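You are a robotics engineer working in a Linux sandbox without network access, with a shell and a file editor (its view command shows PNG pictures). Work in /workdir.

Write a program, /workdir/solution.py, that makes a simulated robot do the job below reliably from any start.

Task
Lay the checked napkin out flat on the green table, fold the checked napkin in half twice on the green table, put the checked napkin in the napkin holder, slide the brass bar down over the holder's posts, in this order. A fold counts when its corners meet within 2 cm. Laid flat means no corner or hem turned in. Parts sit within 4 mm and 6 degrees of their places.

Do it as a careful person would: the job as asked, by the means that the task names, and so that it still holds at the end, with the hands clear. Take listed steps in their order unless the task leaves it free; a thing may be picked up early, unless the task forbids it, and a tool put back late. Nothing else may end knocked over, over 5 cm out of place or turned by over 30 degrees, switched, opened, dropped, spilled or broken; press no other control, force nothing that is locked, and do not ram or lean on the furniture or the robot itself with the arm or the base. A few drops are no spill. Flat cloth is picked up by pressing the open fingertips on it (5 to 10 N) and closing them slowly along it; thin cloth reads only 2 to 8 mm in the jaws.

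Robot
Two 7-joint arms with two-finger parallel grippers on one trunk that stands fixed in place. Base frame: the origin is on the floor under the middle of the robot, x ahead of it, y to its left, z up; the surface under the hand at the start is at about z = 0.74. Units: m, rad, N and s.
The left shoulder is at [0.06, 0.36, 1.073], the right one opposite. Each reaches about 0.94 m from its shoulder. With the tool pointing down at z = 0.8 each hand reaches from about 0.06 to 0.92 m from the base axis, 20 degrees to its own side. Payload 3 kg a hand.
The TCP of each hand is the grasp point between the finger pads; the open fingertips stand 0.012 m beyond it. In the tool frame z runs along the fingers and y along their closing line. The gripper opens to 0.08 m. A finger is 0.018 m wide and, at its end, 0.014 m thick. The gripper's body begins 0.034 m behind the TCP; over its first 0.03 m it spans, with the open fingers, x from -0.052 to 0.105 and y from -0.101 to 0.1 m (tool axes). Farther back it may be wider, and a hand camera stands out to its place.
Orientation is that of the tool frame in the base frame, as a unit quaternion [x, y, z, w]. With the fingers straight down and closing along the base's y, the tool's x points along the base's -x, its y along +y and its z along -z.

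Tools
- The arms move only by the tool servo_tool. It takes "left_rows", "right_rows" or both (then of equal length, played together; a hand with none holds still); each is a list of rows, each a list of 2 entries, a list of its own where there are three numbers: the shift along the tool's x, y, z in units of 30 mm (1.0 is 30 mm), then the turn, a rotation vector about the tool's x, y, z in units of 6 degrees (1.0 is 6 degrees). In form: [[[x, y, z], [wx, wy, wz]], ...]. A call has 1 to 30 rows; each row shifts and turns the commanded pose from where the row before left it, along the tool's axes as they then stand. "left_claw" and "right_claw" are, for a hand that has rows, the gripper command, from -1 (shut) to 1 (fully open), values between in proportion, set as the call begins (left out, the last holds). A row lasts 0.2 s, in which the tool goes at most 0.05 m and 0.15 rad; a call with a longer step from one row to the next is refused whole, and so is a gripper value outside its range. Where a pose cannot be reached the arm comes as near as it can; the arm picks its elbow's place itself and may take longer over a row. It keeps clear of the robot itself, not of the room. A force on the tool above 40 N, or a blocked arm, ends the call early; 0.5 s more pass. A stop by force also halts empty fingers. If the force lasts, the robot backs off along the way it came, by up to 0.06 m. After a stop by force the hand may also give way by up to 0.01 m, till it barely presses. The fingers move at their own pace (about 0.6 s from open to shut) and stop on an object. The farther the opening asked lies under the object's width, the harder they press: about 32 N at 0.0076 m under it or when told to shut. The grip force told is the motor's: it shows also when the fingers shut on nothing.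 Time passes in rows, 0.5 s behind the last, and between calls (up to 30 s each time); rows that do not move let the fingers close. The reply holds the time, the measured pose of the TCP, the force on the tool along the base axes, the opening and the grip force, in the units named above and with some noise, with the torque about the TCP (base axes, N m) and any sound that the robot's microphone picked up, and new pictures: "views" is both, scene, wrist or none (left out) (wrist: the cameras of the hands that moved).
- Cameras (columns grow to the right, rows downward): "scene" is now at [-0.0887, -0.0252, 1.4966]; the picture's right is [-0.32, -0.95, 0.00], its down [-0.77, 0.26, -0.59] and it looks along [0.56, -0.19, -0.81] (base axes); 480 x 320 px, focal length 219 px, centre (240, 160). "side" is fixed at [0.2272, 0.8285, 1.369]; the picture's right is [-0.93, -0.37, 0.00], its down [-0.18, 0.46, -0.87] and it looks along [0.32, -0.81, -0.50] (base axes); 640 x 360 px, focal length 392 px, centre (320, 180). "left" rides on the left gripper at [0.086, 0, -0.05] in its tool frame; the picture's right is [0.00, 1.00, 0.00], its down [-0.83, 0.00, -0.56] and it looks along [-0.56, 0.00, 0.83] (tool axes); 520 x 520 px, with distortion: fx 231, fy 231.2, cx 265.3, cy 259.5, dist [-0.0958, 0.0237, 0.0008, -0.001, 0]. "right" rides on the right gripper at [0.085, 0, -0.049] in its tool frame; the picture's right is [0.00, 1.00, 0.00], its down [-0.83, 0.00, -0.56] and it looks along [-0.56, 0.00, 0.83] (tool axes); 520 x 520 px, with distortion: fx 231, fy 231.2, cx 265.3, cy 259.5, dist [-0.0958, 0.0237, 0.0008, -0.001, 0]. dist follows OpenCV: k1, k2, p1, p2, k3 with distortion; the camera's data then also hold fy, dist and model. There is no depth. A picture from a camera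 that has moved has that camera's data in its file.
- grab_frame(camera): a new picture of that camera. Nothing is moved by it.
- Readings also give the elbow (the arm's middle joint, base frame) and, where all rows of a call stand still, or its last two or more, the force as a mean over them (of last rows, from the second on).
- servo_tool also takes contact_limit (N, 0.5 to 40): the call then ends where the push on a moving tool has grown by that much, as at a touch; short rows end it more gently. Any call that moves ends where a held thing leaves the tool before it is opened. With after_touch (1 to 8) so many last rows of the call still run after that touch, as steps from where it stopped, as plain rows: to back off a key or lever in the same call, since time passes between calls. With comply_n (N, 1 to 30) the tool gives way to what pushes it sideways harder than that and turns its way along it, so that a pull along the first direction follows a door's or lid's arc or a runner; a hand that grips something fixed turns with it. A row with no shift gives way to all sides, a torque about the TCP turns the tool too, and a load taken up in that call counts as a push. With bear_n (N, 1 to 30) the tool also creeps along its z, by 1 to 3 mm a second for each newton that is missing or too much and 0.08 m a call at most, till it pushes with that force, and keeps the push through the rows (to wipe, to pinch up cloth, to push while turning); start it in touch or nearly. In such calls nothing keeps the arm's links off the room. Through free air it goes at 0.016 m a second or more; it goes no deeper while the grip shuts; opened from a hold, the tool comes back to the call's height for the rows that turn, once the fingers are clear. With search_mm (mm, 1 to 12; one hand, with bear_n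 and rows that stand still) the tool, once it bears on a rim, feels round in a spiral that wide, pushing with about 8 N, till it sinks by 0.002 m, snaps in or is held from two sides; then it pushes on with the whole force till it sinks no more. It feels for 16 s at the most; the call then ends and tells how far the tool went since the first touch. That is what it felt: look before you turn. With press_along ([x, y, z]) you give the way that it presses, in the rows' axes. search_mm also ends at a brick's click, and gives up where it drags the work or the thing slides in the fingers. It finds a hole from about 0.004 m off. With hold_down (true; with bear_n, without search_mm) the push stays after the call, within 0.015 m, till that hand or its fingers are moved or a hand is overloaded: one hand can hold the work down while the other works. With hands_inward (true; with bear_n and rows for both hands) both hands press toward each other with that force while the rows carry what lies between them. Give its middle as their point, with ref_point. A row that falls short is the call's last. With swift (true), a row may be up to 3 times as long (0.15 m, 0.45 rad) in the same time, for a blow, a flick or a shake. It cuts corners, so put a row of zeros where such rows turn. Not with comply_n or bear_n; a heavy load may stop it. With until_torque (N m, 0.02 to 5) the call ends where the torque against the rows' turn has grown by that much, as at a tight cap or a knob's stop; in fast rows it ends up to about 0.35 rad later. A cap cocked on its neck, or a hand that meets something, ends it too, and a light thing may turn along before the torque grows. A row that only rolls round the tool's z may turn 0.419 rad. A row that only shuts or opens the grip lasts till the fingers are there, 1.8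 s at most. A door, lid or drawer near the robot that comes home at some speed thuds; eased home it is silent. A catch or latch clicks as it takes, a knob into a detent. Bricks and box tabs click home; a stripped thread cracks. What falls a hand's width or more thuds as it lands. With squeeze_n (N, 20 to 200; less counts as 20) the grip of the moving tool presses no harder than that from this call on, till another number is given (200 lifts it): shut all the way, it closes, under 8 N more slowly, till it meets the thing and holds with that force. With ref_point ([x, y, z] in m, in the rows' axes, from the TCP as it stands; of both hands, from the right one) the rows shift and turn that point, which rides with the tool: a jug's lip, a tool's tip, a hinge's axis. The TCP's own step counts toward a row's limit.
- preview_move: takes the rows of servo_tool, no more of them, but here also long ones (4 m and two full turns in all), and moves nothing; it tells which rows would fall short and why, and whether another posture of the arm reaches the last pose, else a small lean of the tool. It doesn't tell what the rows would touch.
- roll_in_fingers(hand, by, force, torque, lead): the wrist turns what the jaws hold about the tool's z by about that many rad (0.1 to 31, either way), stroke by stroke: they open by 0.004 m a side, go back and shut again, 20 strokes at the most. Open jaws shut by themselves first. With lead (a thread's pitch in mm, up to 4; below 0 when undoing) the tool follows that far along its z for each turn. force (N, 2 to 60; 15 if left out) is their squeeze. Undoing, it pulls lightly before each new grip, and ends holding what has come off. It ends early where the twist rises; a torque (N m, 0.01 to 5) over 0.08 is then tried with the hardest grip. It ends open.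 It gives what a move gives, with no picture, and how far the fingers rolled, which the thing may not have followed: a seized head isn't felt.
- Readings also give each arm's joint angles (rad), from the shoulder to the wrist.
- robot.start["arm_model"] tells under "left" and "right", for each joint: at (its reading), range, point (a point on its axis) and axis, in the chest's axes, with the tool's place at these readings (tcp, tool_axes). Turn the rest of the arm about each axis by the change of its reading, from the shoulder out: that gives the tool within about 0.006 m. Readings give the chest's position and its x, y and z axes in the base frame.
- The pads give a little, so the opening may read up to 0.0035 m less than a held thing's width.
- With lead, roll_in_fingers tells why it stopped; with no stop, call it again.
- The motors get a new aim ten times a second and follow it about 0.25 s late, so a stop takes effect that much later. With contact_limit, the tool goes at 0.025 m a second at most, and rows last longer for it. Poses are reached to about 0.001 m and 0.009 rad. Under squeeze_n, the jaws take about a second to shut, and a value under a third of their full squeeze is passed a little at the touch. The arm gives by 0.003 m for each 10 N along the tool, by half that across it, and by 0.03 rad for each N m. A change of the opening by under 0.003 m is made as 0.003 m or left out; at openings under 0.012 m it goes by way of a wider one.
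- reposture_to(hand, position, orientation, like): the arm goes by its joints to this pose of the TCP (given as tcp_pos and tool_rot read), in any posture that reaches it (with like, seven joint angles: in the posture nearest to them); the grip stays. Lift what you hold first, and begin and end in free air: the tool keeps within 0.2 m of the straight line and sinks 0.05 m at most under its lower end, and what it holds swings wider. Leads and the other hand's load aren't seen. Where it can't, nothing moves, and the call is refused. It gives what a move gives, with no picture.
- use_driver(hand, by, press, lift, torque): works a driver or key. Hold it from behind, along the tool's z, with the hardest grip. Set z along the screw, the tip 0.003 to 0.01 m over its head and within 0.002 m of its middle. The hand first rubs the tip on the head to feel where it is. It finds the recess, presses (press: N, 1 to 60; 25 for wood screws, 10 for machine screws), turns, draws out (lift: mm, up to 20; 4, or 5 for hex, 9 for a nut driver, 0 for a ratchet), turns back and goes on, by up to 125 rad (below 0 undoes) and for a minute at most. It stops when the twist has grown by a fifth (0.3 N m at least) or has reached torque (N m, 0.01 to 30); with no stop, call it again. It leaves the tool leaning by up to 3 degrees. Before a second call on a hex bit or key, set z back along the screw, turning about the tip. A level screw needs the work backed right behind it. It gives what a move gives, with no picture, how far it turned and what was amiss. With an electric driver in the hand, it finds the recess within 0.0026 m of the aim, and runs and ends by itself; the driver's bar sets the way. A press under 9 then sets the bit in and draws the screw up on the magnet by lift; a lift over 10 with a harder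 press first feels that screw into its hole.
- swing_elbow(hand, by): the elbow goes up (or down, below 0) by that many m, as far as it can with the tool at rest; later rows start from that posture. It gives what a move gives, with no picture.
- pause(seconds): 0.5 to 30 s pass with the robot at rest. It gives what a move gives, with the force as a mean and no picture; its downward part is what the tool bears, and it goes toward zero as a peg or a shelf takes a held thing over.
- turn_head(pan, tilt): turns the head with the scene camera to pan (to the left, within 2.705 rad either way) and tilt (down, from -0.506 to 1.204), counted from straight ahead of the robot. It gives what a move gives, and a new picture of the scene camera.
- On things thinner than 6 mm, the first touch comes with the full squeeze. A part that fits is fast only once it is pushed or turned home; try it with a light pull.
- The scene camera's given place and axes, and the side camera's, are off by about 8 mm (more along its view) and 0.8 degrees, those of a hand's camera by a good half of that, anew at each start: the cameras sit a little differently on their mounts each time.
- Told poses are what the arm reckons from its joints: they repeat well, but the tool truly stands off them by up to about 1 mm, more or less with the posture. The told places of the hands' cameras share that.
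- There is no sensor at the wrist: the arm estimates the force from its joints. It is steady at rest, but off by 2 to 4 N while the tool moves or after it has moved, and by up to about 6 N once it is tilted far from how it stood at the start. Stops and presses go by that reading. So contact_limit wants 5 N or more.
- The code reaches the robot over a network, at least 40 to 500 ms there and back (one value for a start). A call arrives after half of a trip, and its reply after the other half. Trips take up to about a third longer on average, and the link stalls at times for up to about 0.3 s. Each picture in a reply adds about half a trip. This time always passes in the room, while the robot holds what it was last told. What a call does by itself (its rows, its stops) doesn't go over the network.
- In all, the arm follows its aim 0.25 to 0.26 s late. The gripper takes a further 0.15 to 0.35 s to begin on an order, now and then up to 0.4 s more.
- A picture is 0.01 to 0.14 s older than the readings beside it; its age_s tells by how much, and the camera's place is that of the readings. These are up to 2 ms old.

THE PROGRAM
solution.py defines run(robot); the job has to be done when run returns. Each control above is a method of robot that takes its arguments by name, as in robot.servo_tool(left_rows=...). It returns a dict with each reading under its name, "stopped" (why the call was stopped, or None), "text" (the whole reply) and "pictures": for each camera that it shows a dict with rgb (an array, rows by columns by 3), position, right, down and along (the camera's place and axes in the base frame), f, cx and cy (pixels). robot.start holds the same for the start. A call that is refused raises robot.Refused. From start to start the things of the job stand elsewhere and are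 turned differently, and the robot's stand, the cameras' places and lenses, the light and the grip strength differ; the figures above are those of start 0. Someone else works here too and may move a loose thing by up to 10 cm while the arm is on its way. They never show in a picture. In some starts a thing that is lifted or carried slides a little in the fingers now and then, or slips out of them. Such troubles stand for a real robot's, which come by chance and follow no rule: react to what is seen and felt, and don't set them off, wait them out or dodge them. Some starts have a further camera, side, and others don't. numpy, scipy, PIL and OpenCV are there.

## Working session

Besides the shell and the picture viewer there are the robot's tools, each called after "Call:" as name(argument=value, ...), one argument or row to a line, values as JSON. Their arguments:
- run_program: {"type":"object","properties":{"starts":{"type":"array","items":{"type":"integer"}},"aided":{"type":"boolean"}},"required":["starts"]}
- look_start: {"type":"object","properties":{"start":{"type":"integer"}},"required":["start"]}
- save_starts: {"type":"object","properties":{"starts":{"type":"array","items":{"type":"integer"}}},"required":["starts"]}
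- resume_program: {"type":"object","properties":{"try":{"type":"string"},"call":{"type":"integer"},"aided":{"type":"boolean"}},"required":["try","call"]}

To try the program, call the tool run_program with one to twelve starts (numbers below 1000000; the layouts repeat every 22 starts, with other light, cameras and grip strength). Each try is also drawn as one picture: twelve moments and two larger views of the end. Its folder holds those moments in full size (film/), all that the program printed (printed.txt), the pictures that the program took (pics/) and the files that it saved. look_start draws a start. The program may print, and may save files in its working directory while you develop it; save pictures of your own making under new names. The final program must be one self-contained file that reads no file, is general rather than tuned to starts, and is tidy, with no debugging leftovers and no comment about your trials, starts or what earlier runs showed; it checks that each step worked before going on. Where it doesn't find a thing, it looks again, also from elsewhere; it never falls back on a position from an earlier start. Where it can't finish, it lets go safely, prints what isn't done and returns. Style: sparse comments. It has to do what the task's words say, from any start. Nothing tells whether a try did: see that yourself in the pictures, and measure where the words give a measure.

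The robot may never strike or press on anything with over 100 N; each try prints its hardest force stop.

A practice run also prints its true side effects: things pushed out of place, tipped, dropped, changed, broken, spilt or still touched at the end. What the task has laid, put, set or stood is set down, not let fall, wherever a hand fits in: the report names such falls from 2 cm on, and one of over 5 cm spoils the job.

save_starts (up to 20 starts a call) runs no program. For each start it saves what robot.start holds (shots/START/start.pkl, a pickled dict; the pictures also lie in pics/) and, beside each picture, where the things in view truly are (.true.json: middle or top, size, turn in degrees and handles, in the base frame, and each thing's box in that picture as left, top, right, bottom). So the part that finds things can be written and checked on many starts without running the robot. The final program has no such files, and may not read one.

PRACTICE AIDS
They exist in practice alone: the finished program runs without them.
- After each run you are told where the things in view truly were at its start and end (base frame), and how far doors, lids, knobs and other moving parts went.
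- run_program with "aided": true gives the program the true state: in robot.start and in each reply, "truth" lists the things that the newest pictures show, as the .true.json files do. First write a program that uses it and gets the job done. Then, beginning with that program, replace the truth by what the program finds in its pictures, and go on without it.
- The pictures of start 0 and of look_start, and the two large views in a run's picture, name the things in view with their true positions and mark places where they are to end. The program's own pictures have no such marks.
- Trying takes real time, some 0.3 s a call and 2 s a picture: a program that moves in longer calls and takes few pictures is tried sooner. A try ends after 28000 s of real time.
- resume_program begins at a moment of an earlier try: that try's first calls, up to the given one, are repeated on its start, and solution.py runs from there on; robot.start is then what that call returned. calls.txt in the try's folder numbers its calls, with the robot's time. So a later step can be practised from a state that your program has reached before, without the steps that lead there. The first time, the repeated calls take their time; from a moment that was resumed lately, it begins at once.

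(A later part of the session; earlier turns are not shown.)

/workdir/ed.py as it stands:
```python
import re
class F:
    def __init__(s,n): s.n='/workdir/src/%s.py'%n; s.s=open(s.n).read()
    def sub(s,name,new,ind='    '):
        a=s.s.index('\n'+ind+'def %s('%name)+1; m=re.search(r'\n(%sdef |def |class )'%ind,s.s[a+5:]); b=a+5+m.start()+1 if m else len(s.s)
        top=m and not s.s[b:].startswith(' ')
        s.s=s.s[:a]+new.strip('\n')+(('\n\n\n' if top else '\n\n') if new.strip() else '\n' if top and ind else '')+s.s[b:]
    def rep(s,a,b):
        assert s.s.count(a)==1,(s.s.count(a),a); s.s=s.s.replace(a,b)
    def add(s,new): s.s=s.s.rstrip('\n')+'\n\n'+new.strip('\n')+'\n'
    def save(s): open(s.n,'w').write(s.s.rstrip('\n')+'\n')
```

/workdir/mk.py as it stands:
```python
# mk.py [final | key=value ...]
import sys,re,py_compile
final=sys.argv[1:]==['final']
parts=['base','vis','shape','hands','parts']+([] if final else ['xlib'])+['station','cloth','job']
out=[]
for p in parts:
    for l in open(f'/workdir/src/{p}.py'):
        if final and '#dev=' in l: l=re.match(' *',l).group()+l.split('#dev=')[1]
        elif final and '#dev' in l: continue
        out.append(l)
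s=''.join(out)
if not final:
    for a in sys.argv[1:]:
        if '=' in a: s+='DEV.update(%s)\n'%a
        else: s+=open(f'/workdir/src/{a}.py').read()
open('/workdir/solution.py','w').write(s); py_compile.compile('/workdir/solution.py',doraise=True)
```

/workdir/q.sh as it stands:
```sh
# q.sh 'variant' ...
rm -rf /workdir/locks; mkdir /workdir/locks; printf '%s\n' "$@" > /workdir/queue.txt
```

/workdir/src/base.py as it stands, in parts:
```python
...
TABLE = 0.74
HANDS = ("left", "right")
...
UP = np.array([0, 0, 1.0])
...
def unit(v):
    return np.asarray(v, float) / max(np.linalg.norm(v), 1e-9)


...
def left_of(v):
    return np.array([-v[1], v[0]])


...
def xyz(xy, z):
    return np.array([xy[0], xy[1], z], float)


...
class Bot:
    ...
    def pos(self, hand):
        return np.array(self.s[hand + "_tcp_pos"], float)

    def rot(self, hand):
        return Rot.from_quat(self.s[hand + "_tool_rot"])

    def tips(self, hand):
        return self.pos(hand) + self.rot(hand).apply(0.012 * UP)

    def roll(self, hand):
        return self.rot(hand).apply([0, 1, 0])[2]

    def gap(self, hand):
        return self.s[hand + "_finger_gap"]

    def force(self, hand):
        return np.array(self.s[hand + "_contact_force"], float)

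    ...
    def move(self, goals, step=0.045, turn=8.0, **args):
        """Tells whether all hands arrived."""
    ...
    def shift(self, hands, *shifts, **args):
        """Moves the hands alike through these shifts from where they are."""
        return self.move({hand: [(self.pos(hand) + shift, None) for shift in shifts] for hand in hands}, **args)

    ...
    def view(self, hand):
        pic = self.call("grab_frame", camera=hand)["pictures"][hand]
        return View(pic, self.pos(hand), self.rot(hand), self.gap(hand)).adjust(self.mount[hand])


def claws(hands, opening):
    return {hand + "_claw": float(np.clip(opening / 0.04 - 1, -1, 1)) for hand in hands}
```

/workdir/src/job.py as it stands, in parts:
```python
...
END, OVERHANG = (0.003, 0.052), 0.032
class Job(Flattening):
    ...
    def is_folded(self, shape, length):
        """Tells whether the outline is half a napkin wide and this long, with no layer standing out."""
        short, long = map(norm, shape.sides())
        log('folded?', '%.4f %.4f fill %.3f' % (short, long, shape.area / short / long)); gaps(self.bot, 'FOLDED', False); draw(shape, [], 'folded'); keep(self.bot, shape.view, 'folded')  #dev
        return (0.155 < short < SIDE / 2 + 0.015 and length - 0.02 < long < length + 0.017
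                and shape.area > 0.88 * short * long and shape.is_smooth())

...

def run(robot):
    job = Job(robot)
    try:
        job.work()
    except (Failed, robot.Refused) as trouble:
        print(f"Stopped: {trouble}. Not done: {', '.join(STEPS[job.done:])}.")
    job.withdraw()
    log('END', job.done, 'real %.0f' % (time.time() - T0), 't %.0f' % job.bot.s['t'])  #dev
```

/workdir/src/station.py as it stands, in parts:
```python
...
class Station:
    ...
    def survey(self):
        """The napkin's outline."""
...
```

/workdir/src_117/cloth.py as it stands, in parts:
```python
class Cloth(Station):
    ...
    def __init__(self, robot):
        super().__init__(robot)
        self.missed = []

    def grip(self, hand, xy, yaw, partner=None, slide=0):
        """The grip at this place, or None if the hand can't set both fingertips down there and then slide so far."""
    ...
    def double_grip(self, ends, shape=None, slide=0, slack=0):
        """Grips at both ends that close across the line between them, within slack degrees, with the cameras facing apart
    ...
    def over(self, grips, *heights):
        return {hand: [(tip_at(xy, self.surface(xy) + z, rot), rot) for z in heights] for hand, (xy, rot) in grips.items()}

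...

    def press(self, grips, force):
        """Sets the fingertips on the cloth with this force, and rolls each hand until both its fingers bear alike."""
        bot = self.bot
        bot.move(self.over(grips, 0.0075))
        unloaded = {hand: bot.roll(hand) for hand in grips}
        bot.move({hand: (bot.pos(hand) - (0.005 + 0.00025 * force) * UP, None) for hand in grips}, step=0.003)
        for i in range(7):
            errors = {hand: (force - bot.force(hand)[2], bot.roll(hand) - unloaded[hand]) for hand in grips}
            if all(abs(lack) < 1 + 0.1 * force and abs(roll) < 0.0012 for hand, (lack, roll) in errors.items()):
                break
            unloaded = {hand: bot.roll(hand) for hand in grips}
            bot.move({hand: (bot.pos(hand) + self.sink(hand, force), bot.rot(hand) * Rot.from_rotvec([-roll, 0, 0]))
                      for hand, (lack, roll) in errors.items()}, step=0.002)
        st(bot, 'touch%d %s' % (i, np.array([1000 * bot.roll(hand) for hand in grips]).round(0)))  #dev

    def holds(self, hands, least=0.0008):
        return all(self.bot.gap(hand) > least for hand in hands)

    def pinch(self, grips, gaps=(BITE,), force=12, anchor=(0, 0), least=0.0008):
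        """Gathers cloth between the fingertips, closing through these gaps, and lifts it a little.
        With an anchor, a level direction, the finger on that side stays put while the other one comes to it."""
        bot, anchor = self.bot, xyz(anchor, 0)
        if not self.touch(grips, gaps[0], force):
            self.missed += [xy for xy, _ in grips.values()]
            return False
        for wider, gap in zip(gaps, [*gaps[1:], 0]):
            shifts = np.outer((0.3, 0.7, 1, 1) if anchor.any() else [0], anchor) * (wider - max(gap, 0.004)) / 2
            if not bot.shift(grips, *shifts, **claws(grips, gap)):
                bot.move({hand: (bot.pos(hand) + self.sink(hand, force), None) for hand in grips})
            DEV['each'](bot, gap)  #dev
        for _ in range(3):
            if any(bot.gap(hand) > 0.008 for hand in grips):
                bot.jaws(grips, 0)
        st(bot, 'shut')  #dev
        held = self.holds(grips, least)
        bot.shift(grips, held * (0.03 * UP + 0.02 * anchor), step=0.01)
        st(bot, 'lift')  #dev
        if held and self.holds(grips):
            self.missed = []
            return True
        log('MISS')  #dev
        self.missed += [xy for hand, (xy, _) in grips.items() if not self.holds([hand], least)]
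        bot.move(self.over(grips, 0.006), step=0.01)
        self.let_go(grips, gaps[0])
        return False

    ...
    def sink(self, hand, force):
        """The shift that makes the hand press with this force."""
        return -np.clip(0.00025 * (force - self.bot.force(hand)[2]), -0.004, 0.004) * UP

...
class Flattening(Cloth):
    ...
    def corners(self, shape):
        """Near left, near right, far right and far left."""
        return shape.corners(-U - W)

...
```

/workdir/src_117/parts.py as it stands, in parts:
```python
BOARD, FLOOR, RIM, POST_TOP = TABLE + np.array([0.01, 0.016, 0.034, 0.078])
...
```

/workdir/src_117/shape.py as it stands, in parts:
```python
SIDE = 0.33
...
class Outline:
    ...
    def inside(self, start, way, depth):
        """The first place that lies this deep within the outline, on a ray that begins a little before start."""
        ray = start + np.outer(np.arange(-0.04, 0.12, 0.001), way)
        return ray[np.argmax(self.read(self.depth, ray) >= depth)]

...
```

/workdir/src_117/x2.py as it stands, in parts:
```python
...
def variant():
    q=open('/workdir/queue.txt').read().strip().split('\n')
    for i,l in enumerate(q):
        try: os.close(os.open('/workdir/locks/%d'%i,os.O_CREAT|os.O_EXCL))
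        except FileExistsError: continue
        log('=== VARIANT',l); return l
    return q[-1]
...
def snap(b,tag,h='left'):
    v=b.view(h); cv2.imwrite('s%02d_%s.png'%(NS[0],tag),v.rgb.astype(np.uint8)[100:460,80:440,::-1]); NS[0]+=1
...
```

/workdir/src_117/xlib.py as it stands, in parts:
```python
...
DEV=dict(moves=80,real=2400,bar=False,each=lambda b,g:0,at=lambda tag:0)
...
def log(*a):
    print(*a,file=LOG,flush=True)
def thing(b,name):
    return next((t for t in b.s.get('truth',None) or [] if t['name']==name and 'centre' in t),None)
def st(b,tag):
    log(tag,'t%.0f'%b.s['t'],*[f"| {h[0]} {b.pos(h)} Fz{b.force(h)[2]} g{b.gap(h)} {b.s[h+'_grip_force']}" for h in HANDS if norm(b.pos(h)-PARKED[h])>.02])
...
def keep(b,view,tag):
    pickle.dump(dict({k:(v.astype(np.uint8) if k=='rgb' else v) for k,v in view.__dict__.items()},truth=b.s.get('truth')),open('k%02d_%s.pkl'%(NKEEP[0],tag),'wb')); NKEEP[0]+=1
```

```bash
cd /workdir; python3 - <<'E'
from ed import F
f=F('cloth')
f.sub('press','''
    def press(self, grips, force):
        """Sets the fingertips on the cloth with this force."""
        bot = self.bot
        bot.move(self.over(grips, 0.0075))
        self.unloaded = {hand: bot.roll(hand) for hand in grips}
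        bot.move({hand: (bot.pos(hand) - (0.005 + 0.00025 * force) * UP, None) for hand in grips}, step=0.003)
        self.balance(grips, force, 7)

    def balance(self, hands, force, tries):
        """Makes each hand press with this force, and rolls it until both its fingers bear alike."""
        bot = self.bot
        for _ in range(tries):
            rolls = {hand: bot.roll(hand) - self.unloaded[hand] for hand in hands}
            if all(abs(force - bot.force(hand)[2]) < 1 + 0.1 * force and abs(rolls[hand]) < 0.0012 for hand in hands):
                break
            self.unloaded = {hand: bot.roll(hand) for hand in hands}
            bot.move({hand: (bot.pos(hand) + self.sink(hand, force), bot.rot(hand) * Rot.from_rotvec([-rolls[hand], 0, 0]))
                      for hand in hands}, step=0.002)
        st(bot, 'touch%d %s %s' % (_, *(np.array([1000 * x for x in v]).round(0) for v in (map(bot.roll, hands), rolls.values()))))  #dev
''')
f.rep("        self.missed = []\n\n    def grip","        self.missed, self.unloaded = [], {}\n\n    def grip")
f.rep('''            DEV['each'](bot, gap)  #dev
''','''            if gap:
                self.balance(grips, force, DEV.get('bal', 3))
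            DEV['each'](bot, gap)  #dev
''')
f.rep("        for _ in range(tries):\n","        _, rolls = 0, {}  #dev\n        for _ in range(tries):\n")
f.save()
f=F('job')
f.rep("DEV.get","DEV.get") if 0 else None
f.save()
open('/workdir/src/x3.py','w').write('''
def run(robot):
    j=Job(robot); j.holder=(np.array([.492,-.02,RIM]),90); j.bar=(np.array([.316,.005,.764]),104); j.front=.249; j.near=np.array(NEAR)
    j.bot.mount['right']=np.array(MOUNT); j.napkin=np.array([.68,-.28]); j.survey_=j.survey
    exec(variant(),globals(),dict(j=j,b=j.bot))
def tell(b,o,u,tag,h='left'):
    snap(b,tag,h); n=thing(b,'checked napkin'); f=lambda p:(np.c_[[u,left_of(u),[0,0]],UP]@(p-xyz(o,TABLE))*1000).round().astype(int).tolist()
    if n: log('   AT',tag,*[f(k) for k in np.array(n['own_corners'])],'tips',f(b.tips('left')),'g',b.gap('left'),b.gap('right'))
def ends(j,span,inset=.022):
    shape=j.survey(); j.is_folded(shape,SIDE)
    left, right = j.corners(shape)[:2]; across = unit(right - left); along = left_of(across)
    edge = [shape.inside(p, along, 0) for p in (left + inset * across, right - 0.016 * across)]
    return shape, j.double_grip([p + np.mean(span) * along for p in edge], slide=np.ptp(span) / 2 * along), edge, along
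def pl(j,span=END,force=20,bal=3,inset=.022,back=True):
    b=j.bot; DEV['bal']=bal; log('   AT pl',span,force,bal); shape,grips,edge,along=ends(j,span,inset); tell(b,edge[0],along,'s','right')
    if j.pinch(grips, np.arange(np.ptp(span), 0.012, -.012), force, along):
        b.shift(HANDS,.015*UP+.01*xyz(along,0)); tell(b,edge[0],along,'up'); keep(b,b.view('left'),'up'); log('EDGE',edge,along)
        if back:
            b.move(j.over({h:(xy+np.ptp(span)/2*along,r) for h,(xy,r) in grips.items()},.02,.007),step=.012)
            b.shift(HANDS,*np.outer((.3,.7,1,1),xyz(-along,0))*.03,**claws(HANDS,.064)); b.shift(HANDS,.05*UP,step=.02)
''')
E
grep -h -E "LAYOUT|MOUNT" runs/118_start10/log.txt | head -2; grep -n -B14 "GAPS loose" runs/118_start10/log.txt | grep -E "K call|off"
```

```text
MOUNT [-0.003  0.    -0.007 -0.    -0.003  0.004]
LAYOUT 0.24854611003629368 [ 0.293 -0.381]
133-   off [ -94.716 -149.951] 98.88215269334637
136-     K call 238 real 860 [[0.75, -0.105, 0.742], [0.485, -0.307, 0.742], [0.486, -0.312, 0.742], [0.75, -0.108, 0.741]] 0.51 top 0.754
140-   off [ 0.894 -1.509] 2.000941167290314
```

```bash
cd /workdir/src && ls && wc -l *.py | tail -30 && cat mk.py && cat x3.py && cat q.sh
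```

```text
base.py
cloth.py
guard.py
hands.py
job.py
parts.py
shape.py
station.py
vis.py
x1.py
x2.py
x3.py
xgrip.py
xlib.py
xpinch.py
  175 base.py
  368 cloth.py
    5 guard.py
   31 hands.py
  301 job.py
  127 parts.py
  127 shape.py
  166 station.py
  114 vis.py
    3 x1.py
   67 x2.py
   20 x3.py
   20 xgrip.py
   52 xlib.py
   45 xpinch.py
 1621 totalcat: mk.py: No such file or directory
```

```bash
cd /workdir/src && cat base.py && cat hands.py
```

```text
import contextlib
import itertools

import cv2
import numpy as np
from scipy import ndimage, optimize
from scipy.spatial.transform import Rotation as Rot

TABLE = 0.74
HANDS = ("left", "right")
SHOULDER = {"left": np.array([0.06, 0.36]), "right": np.array([0.06, -0.36])}
SHOULDER_HEIGHT = 1.073
WRIST_MIDDLE = {"left": -45.0, "right": 45.0}
DOWN = Rot.from_quat([0, 1, 0, 0])
UP = np.array([0, 0, 1.0])
X, Y = np.eye(2)


def unit(v):
    return np.asarray(v, float) / max(np.linalg.norm(v), 1e-9)


def norm(v):
    return float(np.linalg.norm(v))


def heading(v):
    return float(np.degrees(np.arctan2(v[1], v[0])))


def towards(degrees):
    return np.array([np.cos(np.radians(degrees)), np.sin(np.radians(degrees))])


def wrap(degrees, period=360):
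    return (degrees + period / 2) % period - period / 2


def left_of(v):
    return np.array([-v[1], v[0]])


def cross(a, b):
    return a[..., 0] * b[..., 1] - a[..., 1] * b[..., 0]


def xyz(xy, z):
    return np.array([xy[0], xy[1], z], float)


def tipped(lean=(0, 0)):
    """The turn that leans hanging fingers' tips along this level vector, by its length in degrees."""
    return Rot.from_rotvec([lean[1], -lean[0], 0], degrees=True)


def tool(yaw=0.0, lean=(0, 0)):
    """Fingers down, turned by yaw and then leant."""
    return tipped(lean) * Rot.from_euler("z", yaw, degrees=True) * DOWN


def yaw_lean(rot):
    z = rot.apply(UP)
    lean = unit(z[:2]) * np.degrees(np.arccos(np.clip(-z[2], -1, 1)))
    upright = tipped(-lean) * rot
    return heading(-upright.apply([1, 0, 0])), lean


def wrist_yaw(hand, xy, yaw):
    """The value of yaw, modulo 360, that lies within the last joint's travel at this place."""
    middle = heading(xy[:2] - SHOULDER[hand]) + WRIST_MIDDLE[hand]
    return middle + wrap(yaw - middle)


class Bot:
    def __init__(self, robot):
        self.robot = robot
        self.s = dict(robot.start)
        self.mount = {hand: np.zeros(6) for hand in HANDS}

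    def call(self, name, **args):
        reply = getattr(self.robot, name)(**args)
        self.s.update(reply)
        return reply

    def pos(self, hand):
        return np.array(self.s[hand + "_tcp_pos"], float)

    def rot(self, hand):
        return Rot.from_quat(self.s[hand + "_tool_rot"])

    def tips(self, hand):
        return self.pos(hand) + self.rot(hand).apply(0.012 * UP)

    def roll(self, hand):
        return self.rot(hand).apply([0, 1, 0])[2]

    def gap(self, hand):
        return self.s[hand + "_finger_gap"]

    def force(self, hand):
        return np.array(self.s[hand + "_contact_force"], float)

    def rows(self, hand, poses, scale=1):
        p, r = self.pos(hand), self.rot(hand)
        rows = []
        for q, s in poses:
            shift, turn = r.inv().apply(q - p), (r.inv() * s).as_rotvec()
            shift *= min(1, 0.0495 * scale / max(norm(shift), 1e-9))
            turn *= min(1, 0.148 * scale / max(norm(turn), 1e-9))
            rows.append([(shift / 0.03).tolist(), (turn / np.radians(6)).tolist()])
            p, r = p + r.apply(shift), r * Rot.from_rotvec(turn)
        return rows

    def paths(self, goals, step, turn):
        """Poses, equally many for each hand, through its list of (position, rotation), where None keeps what was."""
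        legs = {}
        for hand, way in goals.items():
            p, r = self.pos(hand), self.rot(hand)
            legs[hand] = []
            for q, s in way if isinstance(way, list) else [way]:
                q, s = p if q is None else np.array(q, float), r if s is None else s
                (yaw0, lean0), (yaw1, lean1) = yaw_lean(r), yaw_lean(s)
                spin = wrist_yaw(hand, q, yaw1) - wrist_yaw(hand, p, yaw0)
                legs[hand].append((np.r_[p, yaw0, lean0], np.r_[q - p, spin, lean1 - lean0]))
                p, r = q, s
        paths = {hand: [] for hand in goals}
        for leg in zip(*legs.values()):
            n = int(np.ceil(max(max(norm(d[:3]) / step, norm(d[3:]) / turn, 1) for _, d in leg)))
            for hand, (a, d) in zip(goals, leg):
                paths[hand] += [(v[:3], tool(v[3], v[4:])) for v in a + np.outer(np.arange(1, n + 1) / n, d)]
        return paths

    def move(self, goals, step=0.045, turn=8.0, **args):
        """Tells whether all hands arrived."""
        paths = self.paths(goals, step, turn)
        for i in range(0, max(map(len, paths.values())), 30):
            reply = self.call("servo_tool", **{h + "_rows": self.rows(h, p[i:i + 30]) for h, p in paths.items()}, **args)
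            if reply["stopped"] or any(norm(self.pos(h) - p[i:i + 30][-1][0]) > 0.015 for h, p in paths.items()):
                return False
        return True

    def can(self, goals):
        """Tells, without moving, whether all hands would arrive."""
        rows = {hand + "_rows": self.rows(hand, path[:30], 20) for hand, path in self.paths(goals, 0.15, 30).items()}
        try:
            reply = self.robot.preview_move(**rows)
        except self.robot.Refused:
            return False
        if "fall short" in reply["text"]: log('   PREVIEW', reply["text"][:130])  #dev
        return "fall short" not in reply["text"]

    def reposture(self, hand, p, rot):
        """Goes to this pose by the joints, with the elbow up."""
        out, sense = heading(p[:2] - SHOULDER[hand]), 1 if hand == "right" else -1
        like = np.radians([sense * out, 0, 0, 115, 0, 65, sense * (out - wrist_yaw(hand, p, yaw_lean(rot)[0]))])
        try:
            self.call("reposture_to", hand=hand, position=list(p), orientation=rot.as_quat().tolist(), like=like.tolist())
        except self.robot.Refused:
            return False
        return True

    def shift(self, hands, *shifts, **args):
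        """Moves the hands alike through these shifts from where they are."""
        return self.move({hand: [(self.pos(hand) + shift, None) for shift in shifts] for hand in hands}, **args)

    def jaws(self, hands, opening):
        return self.call("servo_tool", **{hand + "_rows": [[[0, 0, 0], [0, 0, 0]]] for hand in hands}, **claws(hands, opening))

    def view(self, hand):
        pic = self.call("grab_frame", camera=hand)["pictures"][hand]
        return View(pic, self.pos(hand), self.rot(hand), self.gap(hand)).adjust(self.mount[hand])


def claws(hands, opening):
    return {hand + "_claw": float(np.clip(opening / 0.04 - 1, -1, 1)) for hand in hands}


def comfortable(hand, p, yaw):
    """The yaw nearest to this one that leaves the last joint some room at p."""
    middle = heading(p[:2] - SHOULDER[hand]) + WRIST_MIDDLE[hand]
    return middle + float(np.clip(wrap(yaw - middle), -138, 138))


def either_way(hand, p, closing):
    """Of the two yaws that close the jaws along this heading, the one that is easier on the wrist."""
    middle = heading(p[:2] - SHOULDER[hand]) + WRIST_MIDDLE[hand]
    return middle + wrap(closing - 90 - middle, 180)


def stance(hand, p, yaw, partner=None):
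    """The rotation at p with this yaw. The wrist leans away from a partner hand, and as far as the arm's span asks."""
    wanted = 0 if partner is None else 17 * np.sign((partner[:2] - p[:2]) @ towards(yaw))
    degrees = np.array(sorted(range(-50, 51), key=abs))
    leans = np.r_[np.outer(wanted + degrees[:55], towards(yaw)), np.outer(degrees, unit(p[:2] - SHOULDER[hand]))]
    angles = np.radians(np.linalg.norm(leans, axis=1))
    fingers = np.c_[np.radians(leans) * np.sinc(angles / np.pi)[:, None], -np.cos(angles)]
    shoulder = xyz(SHOULDER[hand], SHOULDER_HEIGHT) - p
    spans = np.hypot(np.linalg.norm(np.cross(fingers, shoulder), axis=1) - 0.088, fingers @ shoulder + 0.207)
    possible = (spans > 0.245) & (spans < 0.686)
    return tool(yaw, leans[possible.argmax() if possible.any() else -1])


def tip_at(xy, z, rot):
    """The TCP's place when the middle of the fingertips' lowest edge is at this place."""
    along, side = rot.apply(UP), rot.apply([1, 0, 0])
    return xyz(xy, z) - 0.012 * along + UP * 0.009 * abs(side[2])
```

```bash
cd /workdir && ls | head -80; cat mk.py; cat src/x3.py; cat q.sh; cat src/hands.py; cat src/guard.py
```

```text
__pycache__
bs.sh
dev.py
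ed.py
fake.py
feat.pkl
fl.sh
last.sh
lastn.sh
lk.py
locks
lv.py
mk.py
mk.sh
mo.py
mont.py
mounts44.npy
old
pics
pin.py
pk.py
q.sh
queue.txt
rep.sh
runs
sel.py
seq.py
seq2.py
sheet.py
shots
solution.py
src
src_011
src_016
src_021
src_044
src_051
src_067
src_089
src_090
src_109
src_117
start0
sum.py
surv.pkl
t1.py
t10.py
t11.py
t12.py
t13.py
t14.py
t15.py
t16.py
t17.py
t18.py
t19.py
t2.py
t3.py
t4.py
t5.py
t6.py
t7.py
t8.py
t9.py
v
# mk.py [final | key=value ...]
import sys,re,py_compile
final=sys.argv[1:]==['final']
parts=['base','vis','shape','hands','parts']+([] if final else ['xlib'])+['station','cloth','job']
out=[]
for p in parts:
    for l in open(f'/workdir/src/{p}.py'):
        if final and '#dev=' in l: l=re.match(' *',l).group()+l.split('#dev=')[1]
        elif final and '#dev' in l: continue
        out.append(l)
s=''.join(out)
if not final:
    for a in sys.argv[1:]:
        if '=' in a: s+='DEV.update(%s)\n'%a
        else: s+=open(f'/workdir/src/{a}.py').read()
open('/workdir/solution.py','w').write(s); py_compile.compile('/workdir/solution.py',doraise=True)

def run(robot):
    j=Job(robot); j.holder=(np.array([.492,-.02,RIM]),90); j.bar=(np.array([.316,.005,.764]),104); j.front=.249; j.near=np.array(NEAR)
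    j.bot.mount['right']=np.array(MOUNT); j.napkin=np.array([.68,-.28]); j.survey_=j.survey
    exec(variant(),globals(),dict(j=j,b=j.bot))
def tell(b,o,u,tag,h='left'):
    snap(b,tag,h); n=thing(b,'checked napkin'); f=lambda p:(np.c_[[u,left_of(u),[0,0]],UP]@(p-xyz(o,TABLE))*1000).round().astype(int).tolist()
    if n: log('   AT',tag,*[f(k) for k in np.array(n['own_corners'])],'tips',f(b.tips('left')),'g',b.gap('left'),b.gap('right'))
def ends(j,span,inset=.022):
    shape=j.survey(); j.is_folded(shape,SIDE)
    left, right = j.corners(shape)[:2]; across = unit(right - left); along = left_of(across)
    edge = [shape.inside(p, along, 0) for p in (left + inset * across, right - 0.016 * across)]
    return shape, j.double_grip([p + np.mean(span) * along for p in edge], slide=np.ptp(span) / 2 * along), edge, along
def pl(j,span=END,force=20,bal=3,inset=.022,back=True):
    b=j.bot; DEV['bal']=bal; log('   AT pl',span,force,bal); shape,grips,edge,along=ends(j,span,inset); tell(b,edge[0],along,'s','right')
    if j.pinch(grips, np.arange(np.ptp(span), 0.012, -.012), force, along):
        b.shift(HANDS,.015*UP+.01*xyz(along,0)); tell(b,edge[0],along,'up'); keep(b,b.view('left'),'up'); log('EDGE',edge,along)
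        if back:
            b.move(j.over({h:(xy+np.ptp(span)/2*along,r) for h,(xy,r) in grips.items()},.02,.007),step=.012)
            b.shift(HANDS,*np.outer((.3,.7,1,1),xyz(-along,0))*.03,**claws(HANDS,.064)); b.shift(HANDS,.05*UP,step=.02)
# q.sh 'variant' ...
rm -rf /workdir/locks; mkdir /workdir/locks; printf '%s\n' "$@" > /workdir/queue.txt


def comfortable(hand, p, yaw):
    """The yaw nearest to this one that leaves the last joint some room at p."""
    middle = heading(p[:2] - SHOULDER[hand]) + WRIST_MIDDLE[hand]
    return middle + float(np.clip(wrap(yaw - middle), -138, 138))


def either_way(hand, p, closing):
    """Of the two yaws that close the jaws along this heading, the one that is easier on the wrist."""
    middle = heading(p[:2] - SHOULDER[hand]) + WRIST_MIDDLE[hand]
    return middle + wrap(closing - 90 - middle, 180)


def stance(hand, p, yaw, partner=None):
    """The rotation at p with this yaw. The wrist leans away from a partner hand, and as far as the arm's span asks."""
    wanted = 0 if partner is None else 17 * np.sign((partner[:2] - p[:2]) @ towards(yaw))
    degrees = np.array(sorted(range(-50, 51), key=abs))
    leans = np.r_[np.outer(wanted + degrees[:55], towards(yaw)), np.outer(degrees, unit(p[:2] - SHOULDER[hand]))]
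    angles = np.radians(np.linalg.norm(leans, axis=1))
    fingers = np.c_[np.radians(leans) * np.sinc(angles / np.pi)[:, None], -np.cos(angles)]
    shoulder = xyz(SHOULDER[hand], SHOULDER_HEIGHT) - p
    spans = np.hypot(np.linalg.norm(np.cross(fingers, shoulder), axis=1) - 0.088, fingers @ shoulder + 0.207)
    possible = (spans > 0.245) & (spans < 0.686)
    return tool(yaw, leans[possible.argmax() if possible.any() else -1])


def tip_at(xy, z, rot):
    """The TCP's place when the middle of the fingertips' lowest edge is at this place."""
    along, side = rot.apply(UP), rot.apply([1, 0, 0])
    return xyz(xy, z) - 0.012 * along + UP * 0.009 * abs(side[2])
_run=run
def run(robot):
    import traceback
    try: _run(robot)
    except Exception: log('CRASH',traceback.format_exc()); print('CRASH')
```

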